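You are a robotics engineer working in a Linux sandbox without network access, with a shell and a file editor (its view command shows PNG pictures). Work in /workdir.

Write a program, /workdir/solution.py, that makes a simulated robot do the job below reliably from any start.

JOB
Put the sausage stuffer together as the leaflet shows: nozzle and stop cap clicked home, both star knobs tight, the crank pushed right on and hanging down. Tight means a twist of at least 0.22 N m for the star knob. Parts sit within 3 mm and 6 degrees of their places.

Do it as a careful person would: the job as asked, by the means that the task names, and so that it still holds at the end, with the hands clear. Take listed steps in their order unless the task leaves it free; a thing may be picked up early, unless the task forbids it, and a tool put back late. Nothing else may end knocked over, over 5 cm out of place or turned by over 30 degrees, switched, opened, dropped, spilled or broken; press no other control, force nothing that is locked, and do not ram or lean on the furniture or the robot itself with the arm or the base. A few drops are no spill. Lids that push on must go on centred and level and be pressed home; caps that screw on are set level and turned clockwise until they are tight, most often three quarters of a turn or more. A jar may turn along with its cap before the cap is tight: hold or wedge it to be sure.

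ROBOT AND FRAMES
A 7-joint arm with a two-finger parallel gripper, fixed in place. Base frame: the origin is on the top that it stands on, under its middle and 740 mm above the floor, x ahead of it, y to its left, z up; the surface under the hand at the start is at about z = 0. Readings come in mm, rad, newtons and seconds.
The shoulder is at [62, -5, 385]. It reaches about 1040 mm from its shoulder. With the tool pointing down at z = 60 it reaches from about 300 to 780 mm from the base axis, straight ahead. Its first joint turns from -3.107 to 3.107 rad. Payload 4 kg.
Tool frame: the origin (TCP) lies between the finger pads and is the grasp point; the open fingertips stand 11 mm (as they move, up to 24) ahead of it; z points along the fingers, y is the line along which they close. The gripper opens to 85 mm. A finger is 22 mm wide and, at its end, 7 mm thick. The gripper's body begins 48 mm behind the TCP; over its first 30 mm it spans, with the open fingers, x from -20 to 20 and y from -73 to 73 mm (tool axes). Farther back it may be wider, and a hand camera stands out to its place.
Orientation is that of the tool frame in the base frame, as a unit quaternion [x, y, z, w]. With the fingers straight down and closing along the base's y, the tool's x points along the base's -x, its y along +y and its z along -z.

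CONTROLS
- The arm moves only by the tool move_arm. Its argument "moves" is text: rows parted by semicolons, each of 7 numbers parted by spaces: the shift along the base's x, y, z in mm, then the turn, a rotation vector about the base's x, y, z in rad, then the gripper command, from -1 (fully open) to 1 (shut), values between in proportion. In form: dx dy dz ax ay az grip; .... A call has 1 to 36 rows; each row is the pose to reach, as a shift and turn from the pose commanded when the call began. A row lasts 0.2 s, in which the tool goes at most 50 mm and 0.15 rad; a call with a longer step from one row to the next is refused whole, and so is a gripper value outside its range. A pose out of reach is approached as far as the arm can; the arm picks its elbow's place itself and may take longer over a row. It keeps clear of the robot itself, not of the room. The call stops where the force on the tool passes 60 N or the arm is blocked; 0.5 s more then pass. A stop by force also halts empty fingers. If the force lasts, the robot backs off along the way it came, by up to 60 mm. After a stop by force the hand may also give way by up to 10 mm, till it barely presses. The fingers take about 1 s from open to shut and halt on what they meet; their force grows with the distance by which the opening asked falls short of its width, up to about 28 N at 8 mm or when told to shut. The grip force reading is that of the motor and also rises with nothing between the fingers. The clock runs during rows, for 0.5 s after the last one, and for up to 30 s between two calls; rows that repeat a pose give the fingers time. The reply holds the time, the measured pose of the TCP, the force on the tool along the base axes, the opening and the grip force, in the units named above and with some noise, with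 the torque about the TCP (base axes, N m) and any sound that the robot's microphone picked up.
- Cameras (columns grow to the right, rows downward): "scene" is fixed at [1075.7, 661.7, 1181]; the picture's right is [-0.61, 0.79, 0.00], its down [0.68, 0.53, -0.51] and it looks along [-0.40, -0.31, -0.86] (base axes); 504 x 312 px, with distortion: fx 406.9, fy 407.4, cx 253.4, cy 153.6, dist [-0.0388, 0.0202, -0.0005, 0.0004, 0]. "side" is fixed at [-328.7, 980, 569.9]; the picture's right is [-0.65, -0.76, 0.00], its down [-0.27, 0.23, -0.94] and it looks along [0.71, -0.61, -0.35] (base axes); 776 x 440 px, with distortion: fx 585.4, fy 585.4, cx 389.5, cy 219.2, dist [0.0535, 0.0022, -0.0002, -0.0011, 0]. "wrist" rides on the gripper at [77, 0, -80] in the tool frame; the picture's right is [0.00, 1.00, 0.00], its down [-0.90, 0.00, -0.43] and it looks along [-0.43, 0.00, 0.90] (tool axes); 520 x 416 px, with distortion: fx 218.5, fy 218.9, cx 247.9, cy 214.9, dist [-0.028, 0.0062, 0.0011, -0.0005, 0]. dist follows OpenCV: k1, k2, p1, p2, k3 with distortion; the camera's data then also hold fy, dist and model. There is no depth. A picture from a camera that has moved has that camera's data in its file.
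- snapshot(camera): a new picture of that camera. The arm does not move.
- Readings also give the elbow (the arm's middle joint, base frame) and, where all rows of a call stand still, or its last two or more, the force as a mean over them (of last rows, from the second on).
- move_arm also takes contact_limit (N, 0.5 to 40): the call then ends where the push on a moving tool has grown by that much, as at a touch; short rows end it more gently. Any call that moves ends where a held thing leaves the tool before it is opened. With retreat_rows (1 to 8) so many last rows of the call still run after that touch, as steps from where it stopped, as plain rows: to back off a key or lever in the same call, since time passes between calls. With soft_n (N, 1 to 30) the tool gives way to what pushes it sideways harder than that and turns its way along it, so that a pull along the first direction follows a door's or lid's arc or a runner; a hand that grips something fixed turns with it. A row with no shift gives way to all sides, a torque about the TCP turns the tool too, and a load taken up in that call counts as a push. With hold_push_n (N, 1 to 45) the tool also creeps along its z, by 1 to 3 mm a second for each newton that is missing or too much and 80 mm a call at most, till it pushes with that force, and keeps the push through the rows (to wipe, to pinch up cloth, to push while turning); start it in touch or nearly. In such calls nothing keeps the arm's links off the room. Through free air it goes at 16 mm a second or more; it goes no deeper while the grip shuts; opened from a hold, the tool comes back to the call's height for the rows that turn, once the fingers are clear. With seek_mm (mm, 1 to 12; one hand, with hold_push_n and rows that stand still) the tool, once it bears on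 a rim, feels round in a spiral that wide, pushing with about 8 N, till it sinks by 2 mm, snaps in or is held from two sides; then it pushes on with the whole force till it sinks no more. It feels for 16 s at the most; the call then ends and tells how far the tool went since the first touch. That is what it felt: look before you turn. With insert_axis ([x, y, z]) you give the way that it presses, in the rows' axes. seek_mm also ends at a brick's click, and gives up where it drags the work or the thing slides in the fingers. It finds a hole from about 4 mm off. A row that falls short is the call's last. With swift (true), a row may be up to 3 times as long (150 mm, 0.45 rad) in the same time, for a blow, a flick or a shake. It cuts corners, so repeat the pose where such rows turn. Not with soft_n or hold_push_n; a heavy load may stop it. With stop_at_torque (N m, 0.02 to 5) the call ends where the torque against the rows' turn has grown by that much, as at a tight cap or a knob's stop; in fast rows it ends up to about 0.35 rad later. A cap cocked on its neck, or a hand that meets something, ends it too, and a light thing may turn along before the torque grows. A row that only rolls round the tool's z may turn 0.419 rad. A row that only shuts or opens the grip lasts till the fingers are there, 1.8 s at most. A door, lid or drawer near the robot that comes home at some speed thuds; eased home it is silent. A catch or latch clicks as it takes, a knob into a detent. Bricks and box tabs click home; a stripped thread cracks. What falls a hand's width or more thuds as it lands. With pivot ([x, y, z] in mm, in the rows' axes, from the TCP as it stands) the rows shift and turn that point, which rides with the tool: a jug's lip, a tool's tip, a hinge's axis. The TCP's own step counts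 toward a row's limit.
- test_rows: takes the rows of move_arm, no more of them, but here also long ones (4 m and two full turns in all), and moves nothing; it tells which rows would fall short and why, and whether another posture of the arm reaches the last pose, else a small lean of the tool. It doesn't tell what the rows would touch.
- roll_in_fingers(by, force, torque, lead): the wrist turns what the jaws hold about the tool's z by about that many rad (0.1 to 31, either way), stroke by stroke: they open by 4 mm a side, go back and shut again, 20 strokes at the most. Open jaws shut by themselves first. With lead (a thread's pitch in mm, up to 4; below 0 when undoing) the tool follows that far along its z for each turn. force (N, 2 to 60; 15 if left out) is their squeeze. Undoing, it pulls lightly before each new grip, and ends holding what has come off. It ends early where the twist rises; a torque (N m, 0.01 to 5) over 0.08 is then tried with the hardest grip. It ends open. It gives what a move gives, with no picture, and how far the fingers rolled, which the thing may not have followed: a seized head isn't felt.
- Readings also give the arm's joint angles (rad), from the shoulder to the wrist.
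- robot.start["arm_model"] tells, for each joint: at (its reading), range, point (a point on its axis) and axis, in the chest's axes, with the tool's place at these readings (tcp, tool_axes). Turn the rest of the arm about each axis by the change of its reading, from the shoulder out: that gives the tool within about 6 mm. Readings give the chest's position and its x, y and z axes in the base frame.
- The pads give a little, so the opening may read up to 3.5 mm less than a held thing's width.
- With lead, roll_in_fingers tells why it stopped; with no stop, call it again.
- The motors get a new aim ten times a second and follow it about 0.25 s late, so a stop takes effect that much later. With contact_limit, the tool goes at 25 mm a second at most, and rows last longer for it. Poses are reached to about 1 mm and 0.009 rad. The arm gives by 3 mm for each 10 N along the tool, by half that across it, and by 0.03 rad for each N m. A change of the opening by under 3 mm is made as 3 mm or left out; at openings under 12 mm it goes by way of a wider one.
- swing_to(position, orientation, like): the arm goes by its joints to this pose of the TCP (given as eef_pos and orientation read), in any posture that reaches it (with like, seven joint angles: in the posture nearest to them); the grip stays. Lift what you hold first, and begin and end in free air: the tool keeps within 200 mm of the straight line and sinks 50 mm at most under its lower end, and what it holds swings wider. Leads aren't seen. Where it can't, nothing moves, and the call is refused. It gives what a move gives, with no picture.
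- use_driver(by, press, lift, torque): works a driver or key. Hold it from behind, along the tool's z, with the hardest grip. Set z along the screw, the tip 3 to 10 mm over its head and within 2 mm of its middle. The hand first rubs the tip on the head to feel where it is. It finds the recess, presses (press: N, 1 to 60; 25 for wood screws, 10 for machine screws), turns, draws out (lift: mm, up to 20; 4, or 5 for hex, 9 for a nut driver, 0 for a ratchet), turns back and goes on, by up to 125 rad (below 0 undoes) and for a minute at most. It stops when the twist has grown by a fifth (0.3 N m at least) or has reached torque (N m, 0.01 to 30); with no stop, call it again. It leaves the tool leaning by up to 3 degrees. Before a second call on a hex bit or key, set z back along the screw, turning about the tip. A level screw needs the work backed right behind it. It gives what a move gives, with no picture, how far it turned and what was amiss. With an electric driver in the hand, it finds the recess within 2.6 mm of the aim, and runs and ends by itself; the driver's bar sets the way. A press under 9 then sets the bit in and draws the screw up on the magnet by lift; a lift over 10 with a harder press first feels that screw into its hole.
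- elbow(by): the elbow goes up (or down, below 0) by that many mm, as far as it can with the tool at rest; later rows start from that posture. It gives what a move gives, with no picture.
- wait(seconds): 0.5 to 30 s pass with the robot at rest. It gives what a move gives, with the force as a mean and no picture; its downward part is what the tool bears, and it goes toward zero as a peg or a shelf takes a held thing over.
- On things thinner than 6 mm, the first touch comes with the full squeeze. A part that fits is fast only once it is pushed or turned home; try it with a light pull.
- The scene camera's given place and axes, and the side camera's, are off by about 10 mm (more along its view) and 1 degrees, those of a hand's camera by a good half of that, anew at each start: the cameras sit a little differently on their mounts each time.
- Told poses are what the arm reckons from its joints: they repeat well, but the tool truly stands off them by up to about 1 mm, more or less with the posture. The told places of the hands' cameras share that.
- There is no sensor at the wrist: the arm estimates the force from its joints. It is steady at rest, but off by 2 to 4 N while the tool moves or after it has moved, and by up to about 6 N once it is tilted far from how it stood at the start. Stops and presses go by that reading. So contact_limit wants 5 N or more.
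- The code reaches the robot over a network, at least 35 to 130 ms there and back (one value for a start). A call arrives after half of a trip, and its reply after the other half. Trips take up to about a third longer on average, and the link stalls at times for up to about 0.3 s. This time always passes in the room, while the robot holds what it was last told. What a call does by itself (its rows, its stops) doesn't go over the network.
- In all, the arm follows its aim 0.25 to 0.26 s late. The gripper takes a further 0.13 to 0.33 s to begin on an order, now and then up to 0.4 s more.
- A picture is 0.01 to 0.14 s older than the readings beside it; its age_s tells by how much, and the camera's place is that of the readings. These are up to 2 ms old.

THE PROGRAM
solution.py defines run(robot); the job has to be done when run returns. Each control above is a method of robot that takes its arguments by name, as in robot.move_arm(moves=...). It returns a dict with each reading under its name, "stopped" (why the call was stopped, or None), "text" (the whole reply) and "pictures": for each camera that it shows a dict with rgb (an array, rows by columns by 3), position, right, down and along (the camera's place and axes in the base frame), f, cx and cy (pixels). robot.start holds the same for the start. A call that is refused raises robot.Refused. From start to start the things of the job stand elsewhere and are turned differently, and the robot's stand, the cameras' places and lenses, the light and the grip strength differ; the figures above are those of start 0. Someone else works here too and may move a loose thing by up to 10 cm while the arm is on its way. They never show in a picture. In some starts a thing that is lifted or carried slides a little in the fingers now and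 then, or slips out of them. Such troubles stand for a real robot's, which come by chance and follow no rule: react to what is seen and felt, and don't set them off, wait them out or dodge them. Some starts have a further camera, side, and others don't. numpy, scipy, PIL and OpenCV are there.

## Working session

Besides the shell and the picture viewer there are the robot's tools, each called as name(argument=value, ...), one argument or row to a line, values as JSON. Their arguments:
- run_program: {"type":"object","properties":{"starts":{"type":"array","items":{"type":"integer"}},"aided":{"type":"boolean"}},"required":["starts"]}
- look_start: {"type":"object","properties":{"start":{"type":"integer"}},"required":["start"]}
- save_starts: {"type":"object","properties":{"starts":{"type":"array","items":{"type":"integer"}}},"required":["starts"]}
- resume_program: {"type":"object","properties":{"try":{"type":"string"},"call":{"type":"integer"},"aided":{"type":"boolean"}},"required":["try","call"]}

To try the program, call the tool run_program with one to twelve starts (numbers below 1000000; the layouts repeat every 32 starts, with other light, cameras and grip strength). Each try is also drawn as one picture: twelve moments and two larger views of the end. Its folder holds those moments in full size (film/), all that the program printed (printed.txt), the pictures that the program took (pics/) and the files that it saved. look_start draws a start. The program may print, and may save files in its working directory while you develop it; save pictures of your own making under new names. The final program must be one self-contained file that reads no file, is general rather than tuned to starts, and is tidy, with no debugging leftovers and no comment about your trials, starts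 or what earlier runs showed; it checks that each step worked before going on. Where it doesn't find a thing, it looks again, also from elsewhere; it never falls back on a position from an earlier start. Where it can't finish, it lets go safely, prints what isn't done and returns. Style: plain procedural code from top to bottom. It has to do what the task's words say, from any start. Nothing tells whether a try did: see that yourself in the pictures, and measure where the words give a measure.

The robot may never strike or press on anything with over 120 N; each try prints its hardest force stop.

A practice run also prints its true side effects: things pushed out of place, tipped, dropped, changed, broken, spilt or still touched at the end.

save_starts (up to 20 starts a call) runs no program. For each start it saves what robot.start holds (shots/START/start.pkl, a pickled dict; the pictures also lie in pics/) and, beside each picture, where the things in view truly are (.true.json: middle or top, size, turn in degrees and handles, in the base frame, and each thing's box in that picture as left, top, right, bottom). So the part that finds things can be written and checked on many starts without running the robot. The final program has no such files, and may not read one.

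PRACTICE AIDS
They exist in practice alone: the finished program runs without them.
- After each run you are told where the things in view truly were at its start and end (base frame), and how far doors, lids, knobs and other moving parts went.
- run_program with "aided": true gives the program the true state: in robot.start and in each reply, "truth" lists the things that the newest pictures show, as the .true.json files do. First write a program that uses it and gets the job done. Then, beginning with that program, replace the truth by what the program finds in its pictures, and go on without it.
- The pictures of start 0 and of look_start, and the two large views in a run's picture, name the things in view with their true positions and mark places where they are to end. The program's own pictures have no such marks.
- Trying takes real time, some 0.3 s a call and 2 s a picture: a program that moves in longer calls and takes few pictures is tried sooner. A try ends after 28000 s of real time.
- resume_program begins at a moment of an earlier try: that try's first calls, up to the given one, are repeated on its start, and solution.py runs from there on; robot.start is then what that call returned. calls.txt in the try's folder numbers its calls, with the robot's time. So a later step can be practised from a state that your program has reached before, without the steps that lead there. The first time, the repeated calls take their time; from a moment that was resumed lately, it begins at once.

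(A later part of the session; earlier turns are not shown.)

```bash
cd /workdir && cat src/a_geom.py src/b_models.py src/c_arm.py
```

```text
import cv2
import numpy as np
from scipy.optimize import least_squares
from scipy.spatial import cKDTree
from scipy.spatial.transform import Rotation

# ---------------------------------------------------------------------------
# Poses (4 x 4 matrices, mm and rad)
# ---------------------------------------------------------------------------

X, Y, Z = np.eye(3)
SAME = np.eye(4)
inv = np.linalg.inv
norm = np.linalg.norm


def unit(v):
    return v / np.maximum(norm(v, axis=-1, keepdims=True), 1e-9)


def pose(place, axes):
    T = np.eye(4)
    T[:3, :3], T[:3, 3] = axes, place
    return T


def shift(x, y, z):
    return pose([x, y, z], np.eye(3))


def turn(vector):
    return pose([0, 0, 0], Rotation.from_rotvec(vector).as_matrix())


def twist(six):
    """The pose made of a shift (first three numbers) and a rotation vector."""
    return pose(six[:3], Rotation.from_rotvec(six[3:]).as_matrix())


def standing(x, y, yaw):
    return shift(x, y, 0) @ turn(yaw * Z)


def heading(T):
    return np.arctan2(T[1, 0], T[0, 0])


def apply(T, points):
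    return points @ T[:3, :3].T + T[:3, 3]


def step_between(A, B):
    """Shift and turn from pose A to pose B, in base axes."""
    return np.r_[B[:3, 3] - A[:3, 3], Rotation.from_matrix(B[:3, :3] @ A[:3, :3].T).as_rotvec()]


def distance(A, B, lever):
    """How far two poses are apart, in mm; a turn counts as it would at the end of the lever."""
    return norm(step_between(A, B) * [1, 1, 1, lever, lever, lever])


def angle_between(a, b):
    return np.arctan2(norm(np.cross(a, b)), a @ b)


# ---------------------------------------------------------------------------
# Shapes: stacks of rings, from which outlines are worked out for any view
# ---------------------------------------------------------------------------

def circle(radius, x=0, y=0, n=24):
    a = np.arange(n) * 2 * np.pi / n
    return np.c_[x + radius * np.cos(a), y + radius * np.sin(a)]


def rectangle(x0, x1, y0, y1, corner=0):
    if not corner:
        return np.array([[x1, y1], [x0, y1], [x0, y0], [x1, y0]], float)
    arcs = circle(corner, n=16)
    middles = rectangle(x0 + corner, x1 - corner, y0 + corner, y1 - corner)
    return np.array([middles[k] + arcs[(4 * k + j) % 16] for k in range(4) for j in range(5)])


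def rings(outline, levels, place=SAME):
    """The outline scaled about its middle and raised, once for each (scale, z)."""
    middle = outline.mean(0)
    return apply(place, np.array([np.c_[middle + s * (outline - middle), np.full(len(outline), z)]
                                  for s, z in levels]))


def lathe(profile, place=SAME, n=24):
    return rings(circle(1, n=n), profile, place)


def prism(outline, z0, z1, place=SAME):
    return rings(outline, [(0, z0), (1, z0), (1, z1), (0, z1)], place)


def patch(outline, z, place=SAME):
    return rings(outline, [(1, z), (0, z)], place)


def spread_points(triangles, spacing):
    """Points spread over the triangles, and for each the index of its triangle."""
    counts = np.ceil(norm(triangles - np.roll(triangles, 1, 1), axis=2).max(1) / spacing).astype(int)
    points, owners = [], []
    for n in np.unique(counts):
        i, j = np.tril_indices(n + 1)
        points.append((np.c_[n - i, i - j, j] / n @ triangles[counts == n]).reshape(-1, 3))
        owners.append(np.repeat(np.flatnonzero(counts == n), len(i)))
    points, owners = np.concatenate(points), np.concatenate(owners)
    keep = np.unique((points / spacing).round(), axis=0, return_index=True)[1]
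    return points[keep], owners[keep]


def joined(placed):
    """One shape's outline made of several (shape, pose) pairs."""
    shape = {key: np.concatenate([apply(T, part[key]) for part, T in placed]) for key in ("points", "triangles")}
    shape.update({key: np.concatenate([part[key] @ T[:3, :3].T for part, T in placed]) for key in ("spans", "sides")})
    return {**shape, "sharp": np.concatenate([part["sharp"] for part, _ in placed])}


def make_shape(*pieces, spacing=3):
    """From (colour, rings) pieces: points along every edge with the normals on both sides, triangles, and a skin."""
    edges, triangles, colours = [], [], []
    for colour, V in pieces:
        W = np.roll(V, -1, 1)
        normal = unit(np.cross(W[1:] - V[:-1], V[1:] - W[:-1]))
        padded = np.concatenate([normal[:1], normal, normal[-1:]])
        rim = np.zeros(V.shape[:2] + (1,))
        rim[[0, -1]] = 1
        edges.append(np.concatenate([V, W, padded[:-1], padded[1:], rim], 2).reshape(-1, 13))
        edges.append(np.concatenate([V[:-1], V[1:], normal, np.roll(normal, 1, 1), 0 * rim[1:]], 2).reshape(-1, 13))
        triangles.append(np.stack([V[:-1], W[:-1], W[1:]], 2).reshape(-1, 3, 3))
        triangles.append(np.stack([V[:-1], W[1:], V[1:]], 2).reshape(-1, 3, 3))
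        colours += [colour] * (2 * len(triangles[-1]))
    E, triangles = np.concatenate(edges), np.concatenate(triangles)
    length = norm(E[:, 3:6] - E[:, :3], axis=1)
    bend = np.sum(E[:, 6:9] * E[:, 9:12], 1)
    count = np.ceil(length / 2.137).astype(int) * ((length > 0.01) & ((bend < 0.99999) | (E[:, 12] > 0)))
    index = np.repeat(np.arange(len(E)), count)
    share = (np.arange(len(index)) - (np.cumsum(count) - count)[index] + 0.5) / count[index]
    span = (E[:, 3:6] - E[:, :3])[index]
    normals = np.cross(triangles[:, 1] - triangles[:, 0], triangles[:, 2] - triangles[:, 0])
    real = norm(normals, axis=1) > 0.01
    skin, owners = spread_points(triangles[real], spacing)
    return {"points": E[index, :3] + span * share[:, None], "spans": span / count[index, None],
            "sides": E[index, 6:12].reshape(-1, 2, 3), "sharp": ((bend < 0.6) | (E[:, 12] > 0))[index],
            "triangles": triangles[real], "skin": skin, "normals": unit(normals[real][owners]),
            "colours": np.array(colours)[real][owners]}


# ---------------------------------------------------------------------------
# The things of the job, each in its own frame (z up as it stands on the bench)
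# ---------------------------------------------------------------------------

FORWARD = turn(np.pi / 2 * X)       # lays a shape's z axis along -y, the stuffer's front
STAR = circle(1) * np.tile([16.3, 17.6, 18.8, 17.6], 6)[:, None]
SHAFT = shift(11.9, 0, 27.5) @ FORWARD
LEANING = shift(0, 0, 5) @ turn(np.radians(60) * X)

SHAPES = {
    "base": make_shape(
        ("pale", prism(rectangle(-94.6, 94.6, -89.8, 59.4, 11.8), 0, 5.2)),
        ("pale", lathe([(45.8, 5.2), (45.8, 52.2), (50.1, 52.2), (50.1, 61.7), (45.6, 61.7), (43.6, 52), (0, 52)], n=48)),
        ("dark", patch(circle(10.6), 52.1)),
        ("pale", rings(rectangle(-19.8, 19.8, -82, -40), [(1, 5.2), (1, 47.3), (0, 47.3)])),
        ("any", patch(circle(3, 11.8, -69.9), 47.4)),
        ("any", patch(circle(11.9, 0, 26.5), 82.1, FORWARD)),
        *[("any", lathe([(7.8, 5.2), (7.8, 137.6), (3.8, 137.6), (3.8, 173), (0, 173)], shift(x, 0, 0)))
          for x in (-66.1, 66.1)]),
    "nozzle": make_shape(
        ("pale", lathe([(0, -26), (9.1, -26), (10.3, -24.4), (10.3, -18), (8.5, -18), (8.5, -8.3), (10.3, -8.3), (10.3, 0),
                        (18.1, 0), (18.1, 4.2), (13.7, 4.2), (10.6, 25.3), (8.6, 95), (0, 95)]))),
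    "pin": make_shape(
        ("any", lathe([(0, -34), (1.1, -34), (2.1, -32), (2.1, 0)], n=12)),
        ("red", lathe([(0, 0), (6.3, 0), (7.3, 2.8), (7.3, 15.6), (4.9, 19), (0, 19)]))),
    "barrel": make_shape(
        ("any", lathe([(41.3, 99.8), (40, 96), (40, 0), (43, 0), (43, 96.3), (46.1, 96.3), (46.1, 99.8)], n=48)),
        ("pale", lathe([(46.1, 99.8), (41.3, 99.8)], n=48))),
    "piston": make_shape(
        ("pale", lathe([(0, 0), (38.6, 0), (38.6, 19.8), (12.9, 19.8), (12.9, 25.5), (6.8, 25.5)], n=40)),
        ("red", lathe([(38.8, 8.5), (38.8, 11.5)], n=40)),
        ("any", lathe([(6.8, 25.5), (6.8, 166.4), (3.9, 166.4), (3.9, 177.5), (0, 177.5)], n=16))),
    "bridge": make_shape(
        ("red", prism(rectangle(-80, 80, -16, 16, 6.2), 0, 7.7)),
        ("red", rings(rectangle(-20, 24, -16, 16, 5.4), [(1, 7.7), (1, 43.8), (0, 43.8)])),
        ("any", patch(circle(7.4), 43.9)),
        *[("any", patch(circle(4.4, x), 7.8)) for x in (-66.1, 66.1)],
        ("pale", lathe([(8.5, 16), (8.5, 49.1), (0, 49.1)], SHAFT)),
        ("any", rings(rectangle(-4.6, 4.6, -4.6, 4.6), [(1, 49.1), (1, 69.6), (0, 69.6)], SHAFT))),
    "knob": make_shape(
        ("dark", lathe([(0, 3), (4, 3), (4, 0), (10.9, 0), (10.9, 18.1)])),
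        ("dark", rings(STAR, [(0, 18.1), (1, 18.1), (1, 28), (0, 30)]))),
    "cap": make_shape(
        ("dark", lathe([(0, 6), (4.2, 6), (4.2, 0), (11, 0), (11, 10.4), (13.1, 15.8), (12.5, 22.4), (6.7, 28), (0, 28)]))),
    "crank": make_shape(
        ("pale", prism(rectangle(-11.1, 11.1, -11.1, 11.1, 4.6), 0, 18)),
        ("any", patch(rectangle(-5.1, 5.1, -5.1, 5.1), 18.1)),
        ("pale", prism(rectangle(-8.6, 8.6, -75.5, -10), 0, 5.8)),
        ("brown", lathe([(7.7, 5.8), (10.9, 29.8), (11, 51.7), (7, 58), (0, 58)], shift(0, -65, 0)))),
    "block": make_shape(
        ("wood", prism(rectangle(-25, 25, -25, 25), 0, 40))),
    "rest": make_shape(
        ("wood", prism(rectangle(-24, 24, -50, 50), 0, 5)),
        *[("wood", prism(rectangle(x - 6, x + 6, y - 4, y + 4), 5, 26)) for x in (-18, 18) for y in (-37, 37)]),
    "leaflet": make_shape(
        ("pale", prism(rectangle(-210, 210, 0, 300), -2, 0, LEANING)), spacing=8),
    "unseen": make_shape(
        ("any", patch(rectangle(-480, 480, -260, 240), 185)), spacing=12),
    "stand": make_shape(
        ("dark", prism(circle(112), 0, 68)),
        ("dark", prism(rectangle(-100, 115, -125, 225), 68, 100)),
        ("dark", lathe([(45, 100), (45, 120), (26, 120), (26, 900)], shift(-60, 180, 0), 12)),
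        ("pale", lathe([(50, 100), (50, 450), (0, 450)], shift(60, 0, 0), 12)), spacing=10),
}


def tipped(name, degrees, first=SAME, height=0):
    """A thing's pose when it is tipped forward by so much and its lowest point is so high over the bench."""
    T = turn(np.radians(degrees) * X) @ first
    return shift(0, 0, height - apply(T, SHAPES[name]["skin"])[:, 2].min()) @ T


# How things lie at the start, if not upright, and other ways in which they come to lie after a fall.
LYING = {"nozzle": shift(0, 0, 26) @ FORWARD, "pin": shift(0, 0, 7.4) @ FORWARD}
TIPPED = {"nozzle": [tipped("nozzle", 96), tipped("nozzle", 80, height=4), tipped("nozzle", 110)],
          "pin": [tipped("pin", 78, height=2), tipped("pin", 105)],
          "piston": [tipped("piston", 102)],
          "bridge": [tipped("bridge", -90)],
          "knob": [tipped("knob", 90), tipped("knob", 66), tipped("knob", 66, turn(np.pi / 6 * Z)), tipped("knob", 180)],
          "cap": [tipped("cap", degrees) for degrees in (84, 130, 155, 180)],
          "crank": [tipped("crank", 90, turn(side * np.pi / 2 * Z)) for side in (-1, 1)]}


# ---------------------------------------------------------------------------
# The arm. The dict "job" holds the robot and all that is known of the room.
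# ---------------------------------------------------------------------------

DOWN = turn(np.pi * X)
CAMERA = shift(77, 0, -80) @ turn(-0.444 * Y) @ turn(np.pi / 2 * Z)     # in the tool's frame


class Trouble(Exception):
    """A step did not go as planned."""


def read(job, reply):
    job["reply"] = reply
    job["tool"] = pose(reply["eef_pos"], Rotation.from_quat(reply["orientation"]).as_matrix())
    job["opening"] = reply["gripper_width"]
    job["snapped"] |= "snap" in reply.get("text", "")
    return reply


def settle(job, seconds=0.5):
    return read(job, job["robot"].wait(seconds=seconds))


def rows_text(job, poses):
    rows, last = [], np.zeros(3)
    for T in poses:
        step = step_between(job["aim"], T)
        other = step[3:] - 2 * np.pi * unit(step[3:])
        last = min(step[3:], other, key=lambda v: norm(v - last))
        rows.append(" ".join("%.4f" % v for v in (*step[:3], *last, job["grip"])))
    return "; ".join(rows)


def subdivide(poses, mm, rad):
    """The poses after the first one, with others between so that no step is longer than given."""
    fine = []
    for A, B in zip(poses, poses[1:]):
        step = step_between(A, B)
        n = int(np.ceil(max(norm(step[:3]) / mm, norm(step[3:]) / rad, 0.5)))
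        for k in range(1, n + 1):
            fine.append(pose(A[:3, 3] + step[:3] * k / n, turn(step[3:] * k / n)[:3, :3] @ A[:3, :3]))
    return fine


def check_hold(job):
    if job["held"] and (job["opening"] < 3 or "left the tool" in job["reply"]["text"]):
        raise Trouble("the %s slipped" % job["held"])


def move(job, *poses, mm=40, rad=0.12, **options):
    """Go through the poses. Returns False if something stopped the arm on its way."""
    fine = subdivide([job["aim"], *poses], mm, rad)
    for i in range(0, len(fine), 24):
        reply = read(job, job["robot"].move_arm(moves=rows_text(job, fine[i:i + 24]), **options))
        check_hold(job)
        if reply["stopped"] or "out of reach" in reply["text"]:
            job["aim"] = job["tool"]
            return False
        job["aim"] = fine[i:i + 24][-1]
    return True


def set_opening(job, width):
    job["grip"] = float(np.clip(1 - width / 42.5, -1, 1))
    move(job, job["aim"])
    settle(job)


def lean_of(T):
    return angle_between(T[:3, 2], -Z)


def polar(job, T):
    """A tool pose as the wrist's bearing and radius, the TCP's height, the tool's lean (2) and its roll."""
    x, y, _ = T[:3, 3] - job["hand length"] * T[:3, 2] - job["shoulder"]
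    bearing = np.arctan2(y, x)
    local = turn(-bearing * Z) @ T
    lean = unit(np.cross(-Z, local[:3, 2])) * angle_between(-Z, local[:3, 2])
    side = (turn(-lean) @ local)[:3, 0]
    return np.array([bearing, np.hypot(x, y), T[2, 3], lean[0], lean[1], np.arctan2(side[1], side[0])])


def from_polar(job, bearing, radius, height, lean_x, lean_y, roll):
    R = (turn(bearing * Z) @ turn([lean_x, lean_y, 0]) @ turn(roll * Z) @ DOWN)[:3, :3]
    x, y, _ = job["shoulder"] + radius * np.array([np.cos(bearing), np.sin(bearing), 0]) + job["hand length"] * R[:, 2]
    return pose([x, y, height], R)


def posture(job, T):
    """Joint angles for a tool pose with the elbow up, and how far (rad) they stay from their limits."""
    upper, fore = job["upper arm"], job["forearm"]
    wrist = T[:3, 3] - job["hand length"] * T[:3, 2] - job["shoulder"]
    bend = (wrist @ wrist - upper ** 2 - fore ** 2) / (2 * upper * fore)
    q4 = np.arccos(np.clip(bend, -1, 1))
    q1 = np.arctan2(wrist[1], wrist[0])
    q2 = angle_between(Z, wrist) - np.arctan2(fore * np.sin(q4), upper + fore * np.cos(q4))
    M = turn(-(q2 + q4) * Y) @ turn(-q1 * Z) @ T @ turn(np.pi * Z)
    q5, q6, q7 = -np.arctan2(M[1, 2], M[0, 2]), angle_between(Z, M[:3, 2]), -np.arctan2(M[2, 1], -M[2, 0])
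    if abs(q5) > np.pi / 2 + q6 / 2:
        q5, q6, q7 = q5 - np.pi * np.sign(q5), -q6, q7 - np.pi * np.sign(q7)
    joints = np.array([q1, q2, 0, q4, q5, q6, q7])
    return joints, min(np.min(joints - job["limits"][:, 0]), np.min(job["limits"][:, 1] - joints), q4 - 0.25)


def elbow_at(job, T):
    q = posture(job, T)[0]
    return job["shoulder"] + job["upper arm"] * (turn(q[0] * Z) @ turn(q[1] * Y))[:3, 2]


def raise_elbow(job):
    """The elbow drifts sideways as the arm moves: bring it back, in small swings that leave the tool where it is."""
    T = job["aim"]
    for _ in range(5):
        if norm(job["reply"]["elbow"] - elbow_at(job, T)) < 20:
            return
        joints = np.array(job["reply"]["joint angles"])
        change = posture(job, T)[0] - joints
        try:
            reply = job["robot"].swing_to(position=T[:3, 3].tolist(),
                                          orientation=Rotation.from_matrix(T[:3, :3]).as_quat().tolist(),
                                          like=(joints + change * min(1, 0.4 / np.abs(change).max())).tolist())
        except job["robot"].Refused:
            return
        if read(job, reply)["stopped"]:
            raise Trouble("the elbow did not get through")


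def fingertip(opening):
    """How far the fingertips stand ahead of the TCP."""
    return 11 + 57.15 * (np.sqrt(1 - ((opening - 10) / 114.3) ** 2) - 0.755)


def hand_boxes(opening):
    """The hand as boxes (low corner, high corner) in the tool's frame: the fingers first."""
    h, tip = opening / 2, fingertip(opening)
    finger = [[(-11, h, tip - 38), (11, h + 7, tip)],
              [(-11, h, tip - 42), (11, h + 13, tip - 7)],
              [(-14, h, tip - 58), (14, h + 31, tip - 40)],
              [(-20, h / 2, tip - 75), (20, min(h + 46, 73), tip - 54)],
              [(-20, h / 4, -95), (20, 62 + h / 4, tip - 70)]]
    mirrored = np.sort(np.array(finger) * [1, -1, 1], 1)
    body = [[(-20, -42, -100), (20, 42, -48)], [(-37, -37, -310), (37, 37, -98)],
            [(-55, -18, -121), (-30, 18, -80)], [(36, -22, -127), (97, 22, -76)],
            [(30, -47, -165), (78, 47, -137)], [(-50, -50, -360), (50, 50, -255)]]
    return np.concatenate([finger, mirrored, body])


def start_job(robot):
    model, chest = robot.start["arm_model"], np.array(robot.start["chest position"], float)
    joint = np.array(model["point"])
    job = {"robot": robot, "limits": np.array(model["range"]),
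           "shoulder": chest + [joint[0, 0], joint[0, 1], joint[1, 2]],
           "upper arm": norm(joint[3] - joint[1]), "forearm": norm(joint[5] - joint[3]),
           "hand length": norm(model["tcp"] - joint[5]),
           "mount": SAME, "bench": 0.0, "things": {}, "held": None, "done": [], "snapped": False,
           "barred": []}
    read(job, robot.start)
    job["aim"], job["grip"] = job["tool"], -1.0
    return job
```

```bash
cd /workdir && cat src/d_see.py src/e_find.py
```

```text
# ---------------------------------------------------------------------------
# Pictures, and fitting a shape's outline to the edges in them
# ---------------------------------------------------------------------------

def make_view(picture, tool=None, opening=0):
    axes = Rotation.from_matrix(np.column_stack([picture["right"], picture["down"], picture["along"]])).as_matrix()
    view = {"image": picture["rgb"].astype(np.float32), "told": pose(picture["position"], axes), "tool": tool,
            "lens": [picture["f"], picture.get("fy", picture["f"]), picture["cx"], picture["cy"],
                     *picture.get("dist", [0] * 5)], "opening": opening}
    return view


def place_camera(job, view):
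    """Give a view its calibrated camera pose and the mask of what the hand hides."""
    hand = np.zeros(view["image"].shape[:2], np.uint8)
    view["camera"] = view["told"]
    if view["tool"] is not None:
        view["camera"] = view["told"] @ job["mount"]
        lattice = np.stack(np.meshgrid(*[np.linspace(0, 1, 5)] * 3), -1).reshape(-1, 3)
        for low, high in hand_boxes(view["opening"])[:11]:
            P = apply(inv(view["camera"]) @ view["tool"], low + lattice * (high - low))
            cv2.fillConvexPoly(hand, cv2.convexHull(project(view, P[P[:, 2] > 10]).round().astype(np.int32)), 1)
        hand = cv2.dilate(hand, np.ones((5, 5), np.uint8))
    view["hand"] = hand > 0
    return view


def take_picture(job):
    settle(job)
    picture = job["robot"].snapshot(camera="wrist")["pictures"]["wrist"]
    return place_camera(job, make_view(picture, job["tool"], job["opening"]))


def project(view, P):
    """Pixels of points given in the camera's frame."""
    fx, fy, cx, cy, k1, k2, p1, p2, k3 = view["lens"]
    depth = np.maximum(P[..., 2], 1)
    x, y = np.clip(P[..., 0] / depth, -2.5, 2.5), np.clip(P[..., 1] / depth, -2.5, 2.5)
    r2 = x * x + y * y
    k = 1 + r2 * (k1 + r2 * (k2 + r2 * k3))
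    return np.stack([cx + fx * (x * k + 2 * p1 * x * y + p2 * (r2 + 2 * x * x)),
                     cy + fy * (y * k + 2 * p2 * x * y + p1 * (r2 + 2 * y * y))], -1)


def hidden(P, triangles):
    """Which points lie behind any of the triangles (all in the camera's frame)."""
    a, b, c = triangles.transpose(1, 0, 2)
    normal = np.cross(b - a, c - a)
    front = np.sum(normal * a, 1) < 0
    a, b, c, normal = a[front], b[front], c[front], normal[front]
    near = P - 1.5 * unit(P)
    inside = near @ normal.T < np.sum(normal * a, 1)
    for u, v in ((a, b), (b, c), (c, a)):
        inside &= P @ np.cross(u, v).T <= 0
    return inside.any(1)


def in_sight(view, P):
    """Which points (in the camera's frame) are in the picture and not behind the hand."""
    uv = project(view, P)
    seen = (P[:, 2] > 20) & (uv.min(1) > 4) & (uv < np.array(view["image"].shape[1::-1]) - 5).all(1)
    if view["tool"] is not None:
        T = inv(view["tool"]) @ view["camera"]
        boxes = hand_boxes(view["opening"])[:11] + [[-1.5], [1.5]]
        cuts = (boxes - T[:3, 3]) / (P @ T[:3, :3].T + 1e-9)[:, None, None]
        enter, leave = cuts.min(2).max(2), cuts.max(2).min(2)
        seen &= ~((enter < leave) & (enter < 1) & (leave > 0)).any(1)
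    return seen


def outline_points(shape, T, view, cover):
    """Indices of the shape's edge points that show in a view; T is its pose in the camera's frame."""
    sight = unit(inv(T)[:3, 3] - shape["points"])
    facing = np.einsum("nki,ni->nk", shape["sides"], sight)
    low, high = facing.min(1), facing.max(1)
    index = np.flatnonzero((low <= 0) & (high > 0) | shape["sharp"] & (low > 0.12))
    P = apply(T, shape["points"][index])
    keep = in_sight(view, P)
    index, P = index[keep], P[keep]
    return index[~hidden(P, np.concatenate([apply(T, shape["triangles"]), cover]))]


def find_edges(shape, T, view, index, reach):
    """For each outline point: its normal in the picture, and the strongest edges across it."""
    P = apply(T, shape["points"][index])
    uv = project(view, P)
    along = project(view, P + shape["spans"][index] @ T[:3, :3].T) - uv
    length, along = norm(along, axis=1), unit(along)
    across = along[:, ::-1] * [1, -1]
    offsets = np.arange(-reach - 1.5, reach + 1.6, 0.5)
    grid = uv[:, None] + offsets[:, None] * across[:, None]
    profile = sum(cv2.remap(view["image"], (grid + k * along[:, None]).astype(np.float32), None,
                            cv2.INTER_CUBIC, borderMode=cv2.BORDER_REPLICATE) for k in (-1, 0, 1)) / 3
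    slope = norm(profile[:, 3:] - profile[:, :-3], axis=2) / 1.5
    left, mid, right = slope[:, :-2], slope[:, 1:-1], slope[:, 2:]
    strength = np.where((mid > left) & (mid >= right) & (mid > np.maximum(5, 0.15 * slope.max(1, keepdims=True))), mid, 0)
    where = offsets[1:-4] + 0.75 + 0.25 * (left - right) / np.minimum(left - 2 * mid + right, -1e-6)
    best = np.argsort(-strength, 1)[:, :4]
    return {"across": across, "length": np.minimum(length, 3),
            "at": np.take_along_axis(where, best, 1) + np.sum(uv * across, 1)[:, None],
            "strength": np.take_along_axis(strength, best, 1)}


def weigh(found, position, spread):
    """Distance of each outline point from the edge that suits it best, and the weight that it gets."""
    gap = position[..., None] - found["at"]
    weight = found["strength"] / (found["strength"] + 20) / (1 + (gap / spread) ** 2) ** 2
    return np.take_along_axis(gap, weight.argmax(-1)[..., None], -1)[..., 0], weight.max(-1) * found["length"]


def best_step(found, x, leeway, reach, tries):
    """The change of x that lays the outline on the edges, sought from several first guesses, and its support."""
    J = found["slope"]
    steps = np.random.default_rng(0).normal(size=(tries, len(x))) * leeway * (np.arange(tries) > 0)[:, None]
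    steps *= np.minimum(1, 0.6 * reach / (np.std(steps @ J.T, axis=1, keepdims=True) + 1e-9))
    for spread in np.geomspace(reach / 2, 0.8, 7):
        gap, weight = weigh(found, found["position"] + steps @ J.T, spread)
        steps -= np.linalg.solve((J.T * weight[:, None]) @ J + np.diag(leeway ** -2),
                                 ((weight * gap) @ J + (x + steps) / leeway ** 2)[..., None])[..., 0]
    support = weigh(found, found["position"] + steps @ J.T, 1.2)[1].sum(1)
    best = np.argmax(support - np.sum(((x + steps) / leeway) ** 2, 1))
    return steps[best], support[best] / found["length"].sum()


def covering(view, others):
    """Triangles, in the camera's frame, of the (shape, pose) pairs that may hide something."""
    return np.concatenate([np.zeros((0, 3, 3))] + [apply(inv(view["camera"]) @ T, shape["triangles"])
                                                   for shape, T in others])


def fit_outline(shape, views, seen_as, leeway, reaches=(5, 3, 2), others=(), start=None):
    """Adjust the numbers x until the shape, at pose seen_as(x, view) before each camera, lies on the edges.

    leeway is how far each number is expected to stray from zero. Returns x and the share of the outline
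    that is borne out by edges."""
    leeway = np.array(leeway, float)
    x = np.zeros(len(leeway)) if start is None else np.array(start, float)
    covers = [covering(view, others) for view in views]
    support = 0
    for reach in reaches:
        terms = []
        for view, cover in zip(views, covers):
            T = seen_as(x, view)
            index = outline_points(shape, T, view, cover)
            if len(index) < 8:
                continue
            found = find_edges(shape, T, view, index, reach)
            at = np.array([np.sum(project(view, apply(seen_as(y, view), shape["points"][index])) * found["across"], 1)
                           for y in (x, *(x + 1e-4 * np.eye(len(x))))])
            terms.append({**found, "position": at[0], "slope": (at[1:] - at[0]).T / 1e-4})
        if not terms:
            return x, 0
        found = {key: np.concatenate([term[key] for term in terms]) for key in terms[0]}
        step, support = best_step(found, x, leeway, reach, 30 if reach > 3 else 1)
        x = x + step
    return x, support


def fit_pose(shape, T, views, leeway, frame=None, **options):
    """Refine a thing's pose. leeway: expected errors along and about the axes of frame (default: upright at T)."""
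    frame = shift(*T[:3, 3]) if frame is None else frame
    local = inv(frame) @ T
    x, support = fit_outline(shape, views, lambda x, view: inv(view["camera"]) @ frame @ twist(x) @ local,
                             leeway, **options)
    return frame @ twist(x) @ local, support


# ---------------------------------------------------------------------------
# Finding things: colours at a few telling points first, then the outline
# ---------------------------------------------------------------------------

# Mean and spread of log(red / green), log(blue / green) and log(brightness), each less that of the bench.
COLOURS = {"bench": [(0, 0.01, -0.1), (0.06, 0.05, 0.3)], "pale": [(0.18, -0.15, 0.2), (0.08, 0.08, 0.32)],
           "dark": [(0.16, -0.11, -0.95), (0.13, 0.1, 0.3)], "red": [(1.1, -0.18, 0), (0.3, 0.15, 0.45)],
           "wood": [(0.33, -0.48, 0.3), (0.12, 0.14, 0.25)], "brown": [(0.55, -0.46, -0.4), (0.16, 0.16, 0.33)]}


def colour_maps(view):
    """For each colour, how likely each pixel is to have it."""
    if "colours" not in view:
        logs = np.log(cv2.GaussianBlur(view["image"], (0, 0), 0.6) + 6)
        hue = np.stack([logs[..., 0] - logs[..., 1], logs[..., 2] - logs[..., 1], logs.max(2)], -1)
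        blue = (hue[..., 1] - hue[..., 0] > 0.14) & (hue[..., 2] > 4) & ~view["hand"]
        hue -= np.median(hue[blue], 0) if blue.sum() > 500 else [-0.19, 0.12, 5]
        odds = np.array([(1 + np.sum(((hue - mean) / spread) ** 2, 2) / 8) ** -5.5 / np.prod(spread) ** 0.5
                         for mean, spread in COLOURS.values()], np.float32)
        view["colours"] = dict(zip(COLOURS, odds / odds.sum(0)))
    return view["colours"]


def colour_at(views, colours, points):
    """How likely points in the room have one of the colours: a mean over the views that show them."""
    total, count = np.full(points.shape[:-1], 0.03), np.full(points.shape[:-1], 0.1)
    for view in views:
        P = apply(inv(view["camera"]), points)
        uv = project(view, P).astype(np.float32)
        shown = cv2.remap((~view["hand"]).astype(np.float32), uv, None, cv2.INTER_NEAREST) * (P[..., 2] > 20)
        total += shown * cv2.remap(sum(colour_maps(view)[c] for c in colours.split()), uv, None, cv2.INTER_LINEAR)
        count += shown
    return total / count


def colour_match(shape, T, views, others=()):
    """How well a shape's colours suit the pictures at pose T, and the share of it that they can show."""
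    shares, facing = [], 0
    for view in views:
        C = inv(view["camera"]) @ T
        index = np.flatnonzero((np.sum(unit(inv(C)[:3, 3] - shape["skin"]) * shape["normals"], 1) > 0.35)
                               & (shape["colours"] != "any"))
        index = index[::1 + len(index) // 200]
        facing += len(index)
        P = apply(C, shape["skin"][index])
        seen = in_sight(view, P) & ~hidden(P, np.concatenate([apply(C, shape["triangles"]), covering(view, others)]))
        pixels = project(view, P[seen]).round().astype(int)
        shares += [colour_maps(view)[colour][v, u] for colour, (u, v) in zip(shape["colours"][index[seen]], pixels)]
    return np.sum(shares) / (len(shares) + 1), len(shares) / (facing + 1)


def search(pattern, views, middle, reach, height):
    """Poses within reach of the middle at which the colours suit a pattern of probes, with scores, the best first."""
    step, turns, probes = pattern
    span = int(max(norm(points, axis=1).max() for _, _, points in probes) / step) + 2
    ticks = np.arange(-span - reach // step, span + reach // step + 1) * step
    x, y = np.meshgrid(middle[0] + ticks, middle[1] + ticks, indexing="ij")
    layers = [colour_at(views, colours, np.stack([x, y, 0 * x + z + height], -1)).ravel() for colours, z, _ in probes]
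    cells = np.flatnonzero((np.hypot(x - middle[0], y - middle[1]).ravel() <= reach) & (layers[0] > 0.15))
    best, best_yaw = np.zeros(x.size), np.zeros(x.size)
    for yaw in np.arange(turns) * 2 * np.pi / turns:
        left, score = cells, np.ones(len(cells))
        for layer, (_, _, points) in zip(layers, probes):
            offsets = (points @ turn(yaw * Z)[:2, :2].T / step).round().astype(int) @ [len(ticks), 1]
            share = layer[left[:, None] + offsets].mean(1)
            left, score = left[share > 0.12], (score * share)[share > 0.12]
        best_yaw[left[score > best[left]]] = yaw
        best[left] = np.maximum(best[left], score)
    found, x, y = [], x.ravel(), y.ravel()
    while len(found) < 4 and best.max() > 0:
        k = best.argmax()
        found.append((best[k] ** (1 / len(probes)), shift(0, 0, height) @ standing(x[k], y[k], best_yaw[k])))
        best[np.hypot(x - x[k], y - y[k]) < 25] = 0
    return found


def spots(*places):
    return np.array(places, float)


def along(corners):
    """Points along a closed outline."""
    return np.concatenate([corners + (np.roll(corners, -1, 0) - corners) * t for t in np.arange(6) / 6])


# Grid step, number of turns to try, and groups of (colours, height, points). The first group holds the origin.
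PROBES = {
    "base": (4, 60, [("dark", 52, circle(4, n=6)), ("pale", 52, circle(26, n=12)),
                     ("pale", 5, along(rectangle(-86, 86, -81, 51))), ("bench", 0, along(rectangle(-105, 105, -100, 70))),
                     ("pale", 5, spots((-80, -75), (80, -75), (-60, -75), (60, -75))),
                     ("bench", 0, spots((-80, 72), (80, 72), (-60, 72), (60, 72)))]),
    "barrel": (2, 1, [("bench dark", 99, circle(30, n=12)), ("pale", 99, circle(43.5)), ("bench dark", 99, circle(37)),
                      ("bench", 99, circle(51))]),
    "piston": (3, 1, [("pale dark", 22, circle(5, n=6)), ("pale", 20, circle(22)), ("pale", 20, circle(34)),
                      ("bench", 8, circle(50))]),
    "bridge": (3, 60, [("red dark", 44, circle(3, n=6)), ("red", 44, circle(12, 2, n=8)),
                       ("red", 7, along(rectangle(-72, -40, -9, 9))), ("red", 7, along(rectangle(40, 72, -9, 9))),
                       ("pale", 32, spots(*[(12, -y) for y in range(22, 66, 4)])),
                       ("bench", 4, along(rectangle(-88, 88, -24, 24)))]),
    "knob": (2, 1, [("dark", 27, circle(6, n=6)), ("dark", 27, circle(14)), ("bench", 20, circle(25))]),
    "cap": (2, 1, [("dark", 20, circle(3, n=6)), ("dark", 18, circle(9)), ("bench", 16, circle(17))]),
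    "crank": (2, 72, [("pale dark bench", 18, spots((0, 0))), ("pale", 18, along(rectangle(-8, 8, -8, 8))),
                      ("pale", 6, along(rectangle(-4, 4, -50, -18))), ("brown", 45, circle(5, 0, -65, 6)),
                      ("bench", 6, along(rectangle(-17, 17, -82, 18)))]),
    "nozzle": (3, 72, [("pale", 32, circle(4, n=6)), ("pale", 32, spots(*[(0, -y) for y in range(8, 92, 6)])),
                       ("pale", 32, spots((0, 4), (0, 21))), ("wood", 10, along(rectangle(-18, 18, -80, 10))),
                       ("bench", 26, spots((-8, -102), (0, -102), (8, -102), (-8, 33), (0, 33), (8, 33)))]),
    "pin": (2, 48, [("red", 8, spots((0, -4), (0, -9), (0, -14), (3, -9), (-3, -9))),
                    ("pale dark", 7, spots(*[(0, y) for y in range(5, 32, 3)])), ("bench", 6, circle(17, 0, -9))]),
    "block": (3, 24, [("wood brown dark", 40, spots((0, 0))), ("wood", 40, along(rectangle(-19, 19, -19, 19))),
                      ("wood", 40, circle(10, n=8)), ("bench", 30, along(rectangle(-34, 34, -34, 34)))]),
    "rest": (3, 60, [("wood pale", 5, spots((0, 0))), ("wood brown", 5, spots(*[(x, y) for x in (-19, 19) for y in (-20, 0, 20)])),
                     ("wood", 26, rectangle(-19, 19, -37, 37)), ("bench", 5, along(rectangle(-33, 33, -58, 58)))]),
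    "leaflet": (6, 120, [("pale", 12, spots((0, 5))), ("bench", 0, np.c_[-200:201:40, [-9] * 11]),
                         ("pale", 14, np.c_[-200:201:40, [6] * 11]), ("pale wood", 90, spots((-200, 49), (200, 49))),
                         ("bench", 40, spots((-222, 20), (222, 20)))]),
}
ON_BENCH, ROUGHLY = [4, 4, 0.5, 0.003, 0.003, 0.1], [8, 8, 8, 0.02, 0.02, 0.08]
ANYHOW = [4, 4, 2, 0.08, 0.08, 0.1]


def make_probes(shape, T):
    """A pattern of probes for a shape that lies at pose T, and the shape's pose in that pattern."""
    points = apply(T, shape["skin"])
    tree = cKDTree(points[:, :2])
    top = np.array([points[near, 2].max() for near in tree.query_ball_point(points[:, :2], 2)])
    shown = (points[:, 2] > top - 3) & (shape["normals"] @ T[2, :3] > 0.7)
    kinds = [(colour.replace("any", "pale dark"), round(z / 12)) for colour, z in zip(shape["colours"], points[:, 2])]
    groups = [(kind[0], points[shown & [other == kind for other in kinds]]) for kind in sorted(set(kinds))]
    groups = sorted((group for group in groups if len(group[1]) > 0.08 * shown.sum()), key=lambda group: -len(group[1]))
    grid = np.mgrid[-200:200:2, -200:200:2].reshape(2, -1).T
    gap, nearest = tree.query(grid)
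    groups.append(("bench wood", np.c_[grid, top[nearest]][np.abs(gap - 7) < 1]))
    first = groups[0][1]
    origin = first[norm(first - first.mean(0), axis=1).argmin()] * [1, 1, 0]
    probes = [(colours, P[:, 2].mean(), (P - origin)[::1 + len(P) // 24, :2]) for colours, P in groups]
    return (2, 60, probes), shift(*-origin) @ T


def locate(job, name, views, middle, reach, leeway=ON_BENCH, others=()):
    """The poses near the middle at which a thing may lie on the bench, with their merits, the best first.

    With the leeway ANYHOW the thing may have fallen, and the outline counts for more than the colours."""
    shape, patterns, fitted = SHAPES[name], [(PROBES[name], LYING.get(name, SAME))], []
    power, reaches = (0.5, (10, 6, 4, 3, 2)) if leeway is ANYHOW else (2, (6, 4, 3, 2))
    if leeway is ANYHOW:
        patterns += [make_probes(shape, T) for T in TIPPED.get(name, [])]
    for pattern, lies in patterns:
        found = search(pattern, views, middle, reach, job["bench"])
        for score, T in [(score, T @ lies) for score, T in found if score > 0.8 * found[0][0]]:
            pivot = shift(*apply(T, shape["skin"]).mean(0))
            tries = [fit_pose(shape, pivot @ turn(k * np.pi / 4 * Z) @ inv(pivot) @ T, views, leeway, pivot,
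                              reaches=reaches, others=others) for k in range(8 if name in ("knob", "cap") else 1)]
            T, support = max(tries, key=lambda fit: fit[1])
            fitted.append((score ** power * support, T))
    return sorted(fitted, key=lambda pair: -pair[0])


def calibrate(job, views):
    """From views all round the base: where the camera truly sits on the hand, and where the base stands."""
    base = job["things"]["base"]
    found = [(view, locate(job, "base", [view], base[:2, 3], 70, ROUGHLY)) for view in views]
    seen = [(view, inv(view["camera"]) @ poses[0][1]) for view, poses in found if poses and poses[0][0] > 0.15]
    if len(seen) < 3:
        raise Trouble("the base shows in too few pictures")
    base = standing(*base[:2, 3], heading(seen[0][0]["camera"] @ seen[0][1]))
    corners = np.c_[rectangle(-90, 90, -90, 60), np.zeros(4)]

    def misfit(x):
        gaps = [apply(view["told"] @ twist(x[:6]) @ T, corners) - apply(base @ twist(x[6:]), corners) for view, T in seen]
        return np.r_[np.ravel(gaps), x / [10, 10, 10, 0.02, 0.02, 0.02, 50, 50, 1, 0.002, 0.002, 0.2]]

    x = least_squares(misfit, np.zeros(12), loss="soft_l1", x_scale=np.tile([1, 1, 1, 0.003, 0.003, 0.003], 2)).x
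    x, support = fit_outline(SHAPES["base"], views,
                             lambda x, view: inv(view["told"] @ twist(x[:6])) @ base @ twist(x[6:]),
                             [10, 10, 10, 0.02, 0.02, 0.02, 50, 50, 0.3, 1e-4, 1e-4, 0.2], (4, 3, 2, 2), start=x)
    job["mount"], job["things"]["base"] = twist(x[:6]), base @ twist(x[6:])
    job["bench"] = job["things"]["base"][2, 3]
    for view in views:
        place_camera(job, view)
    return support
```

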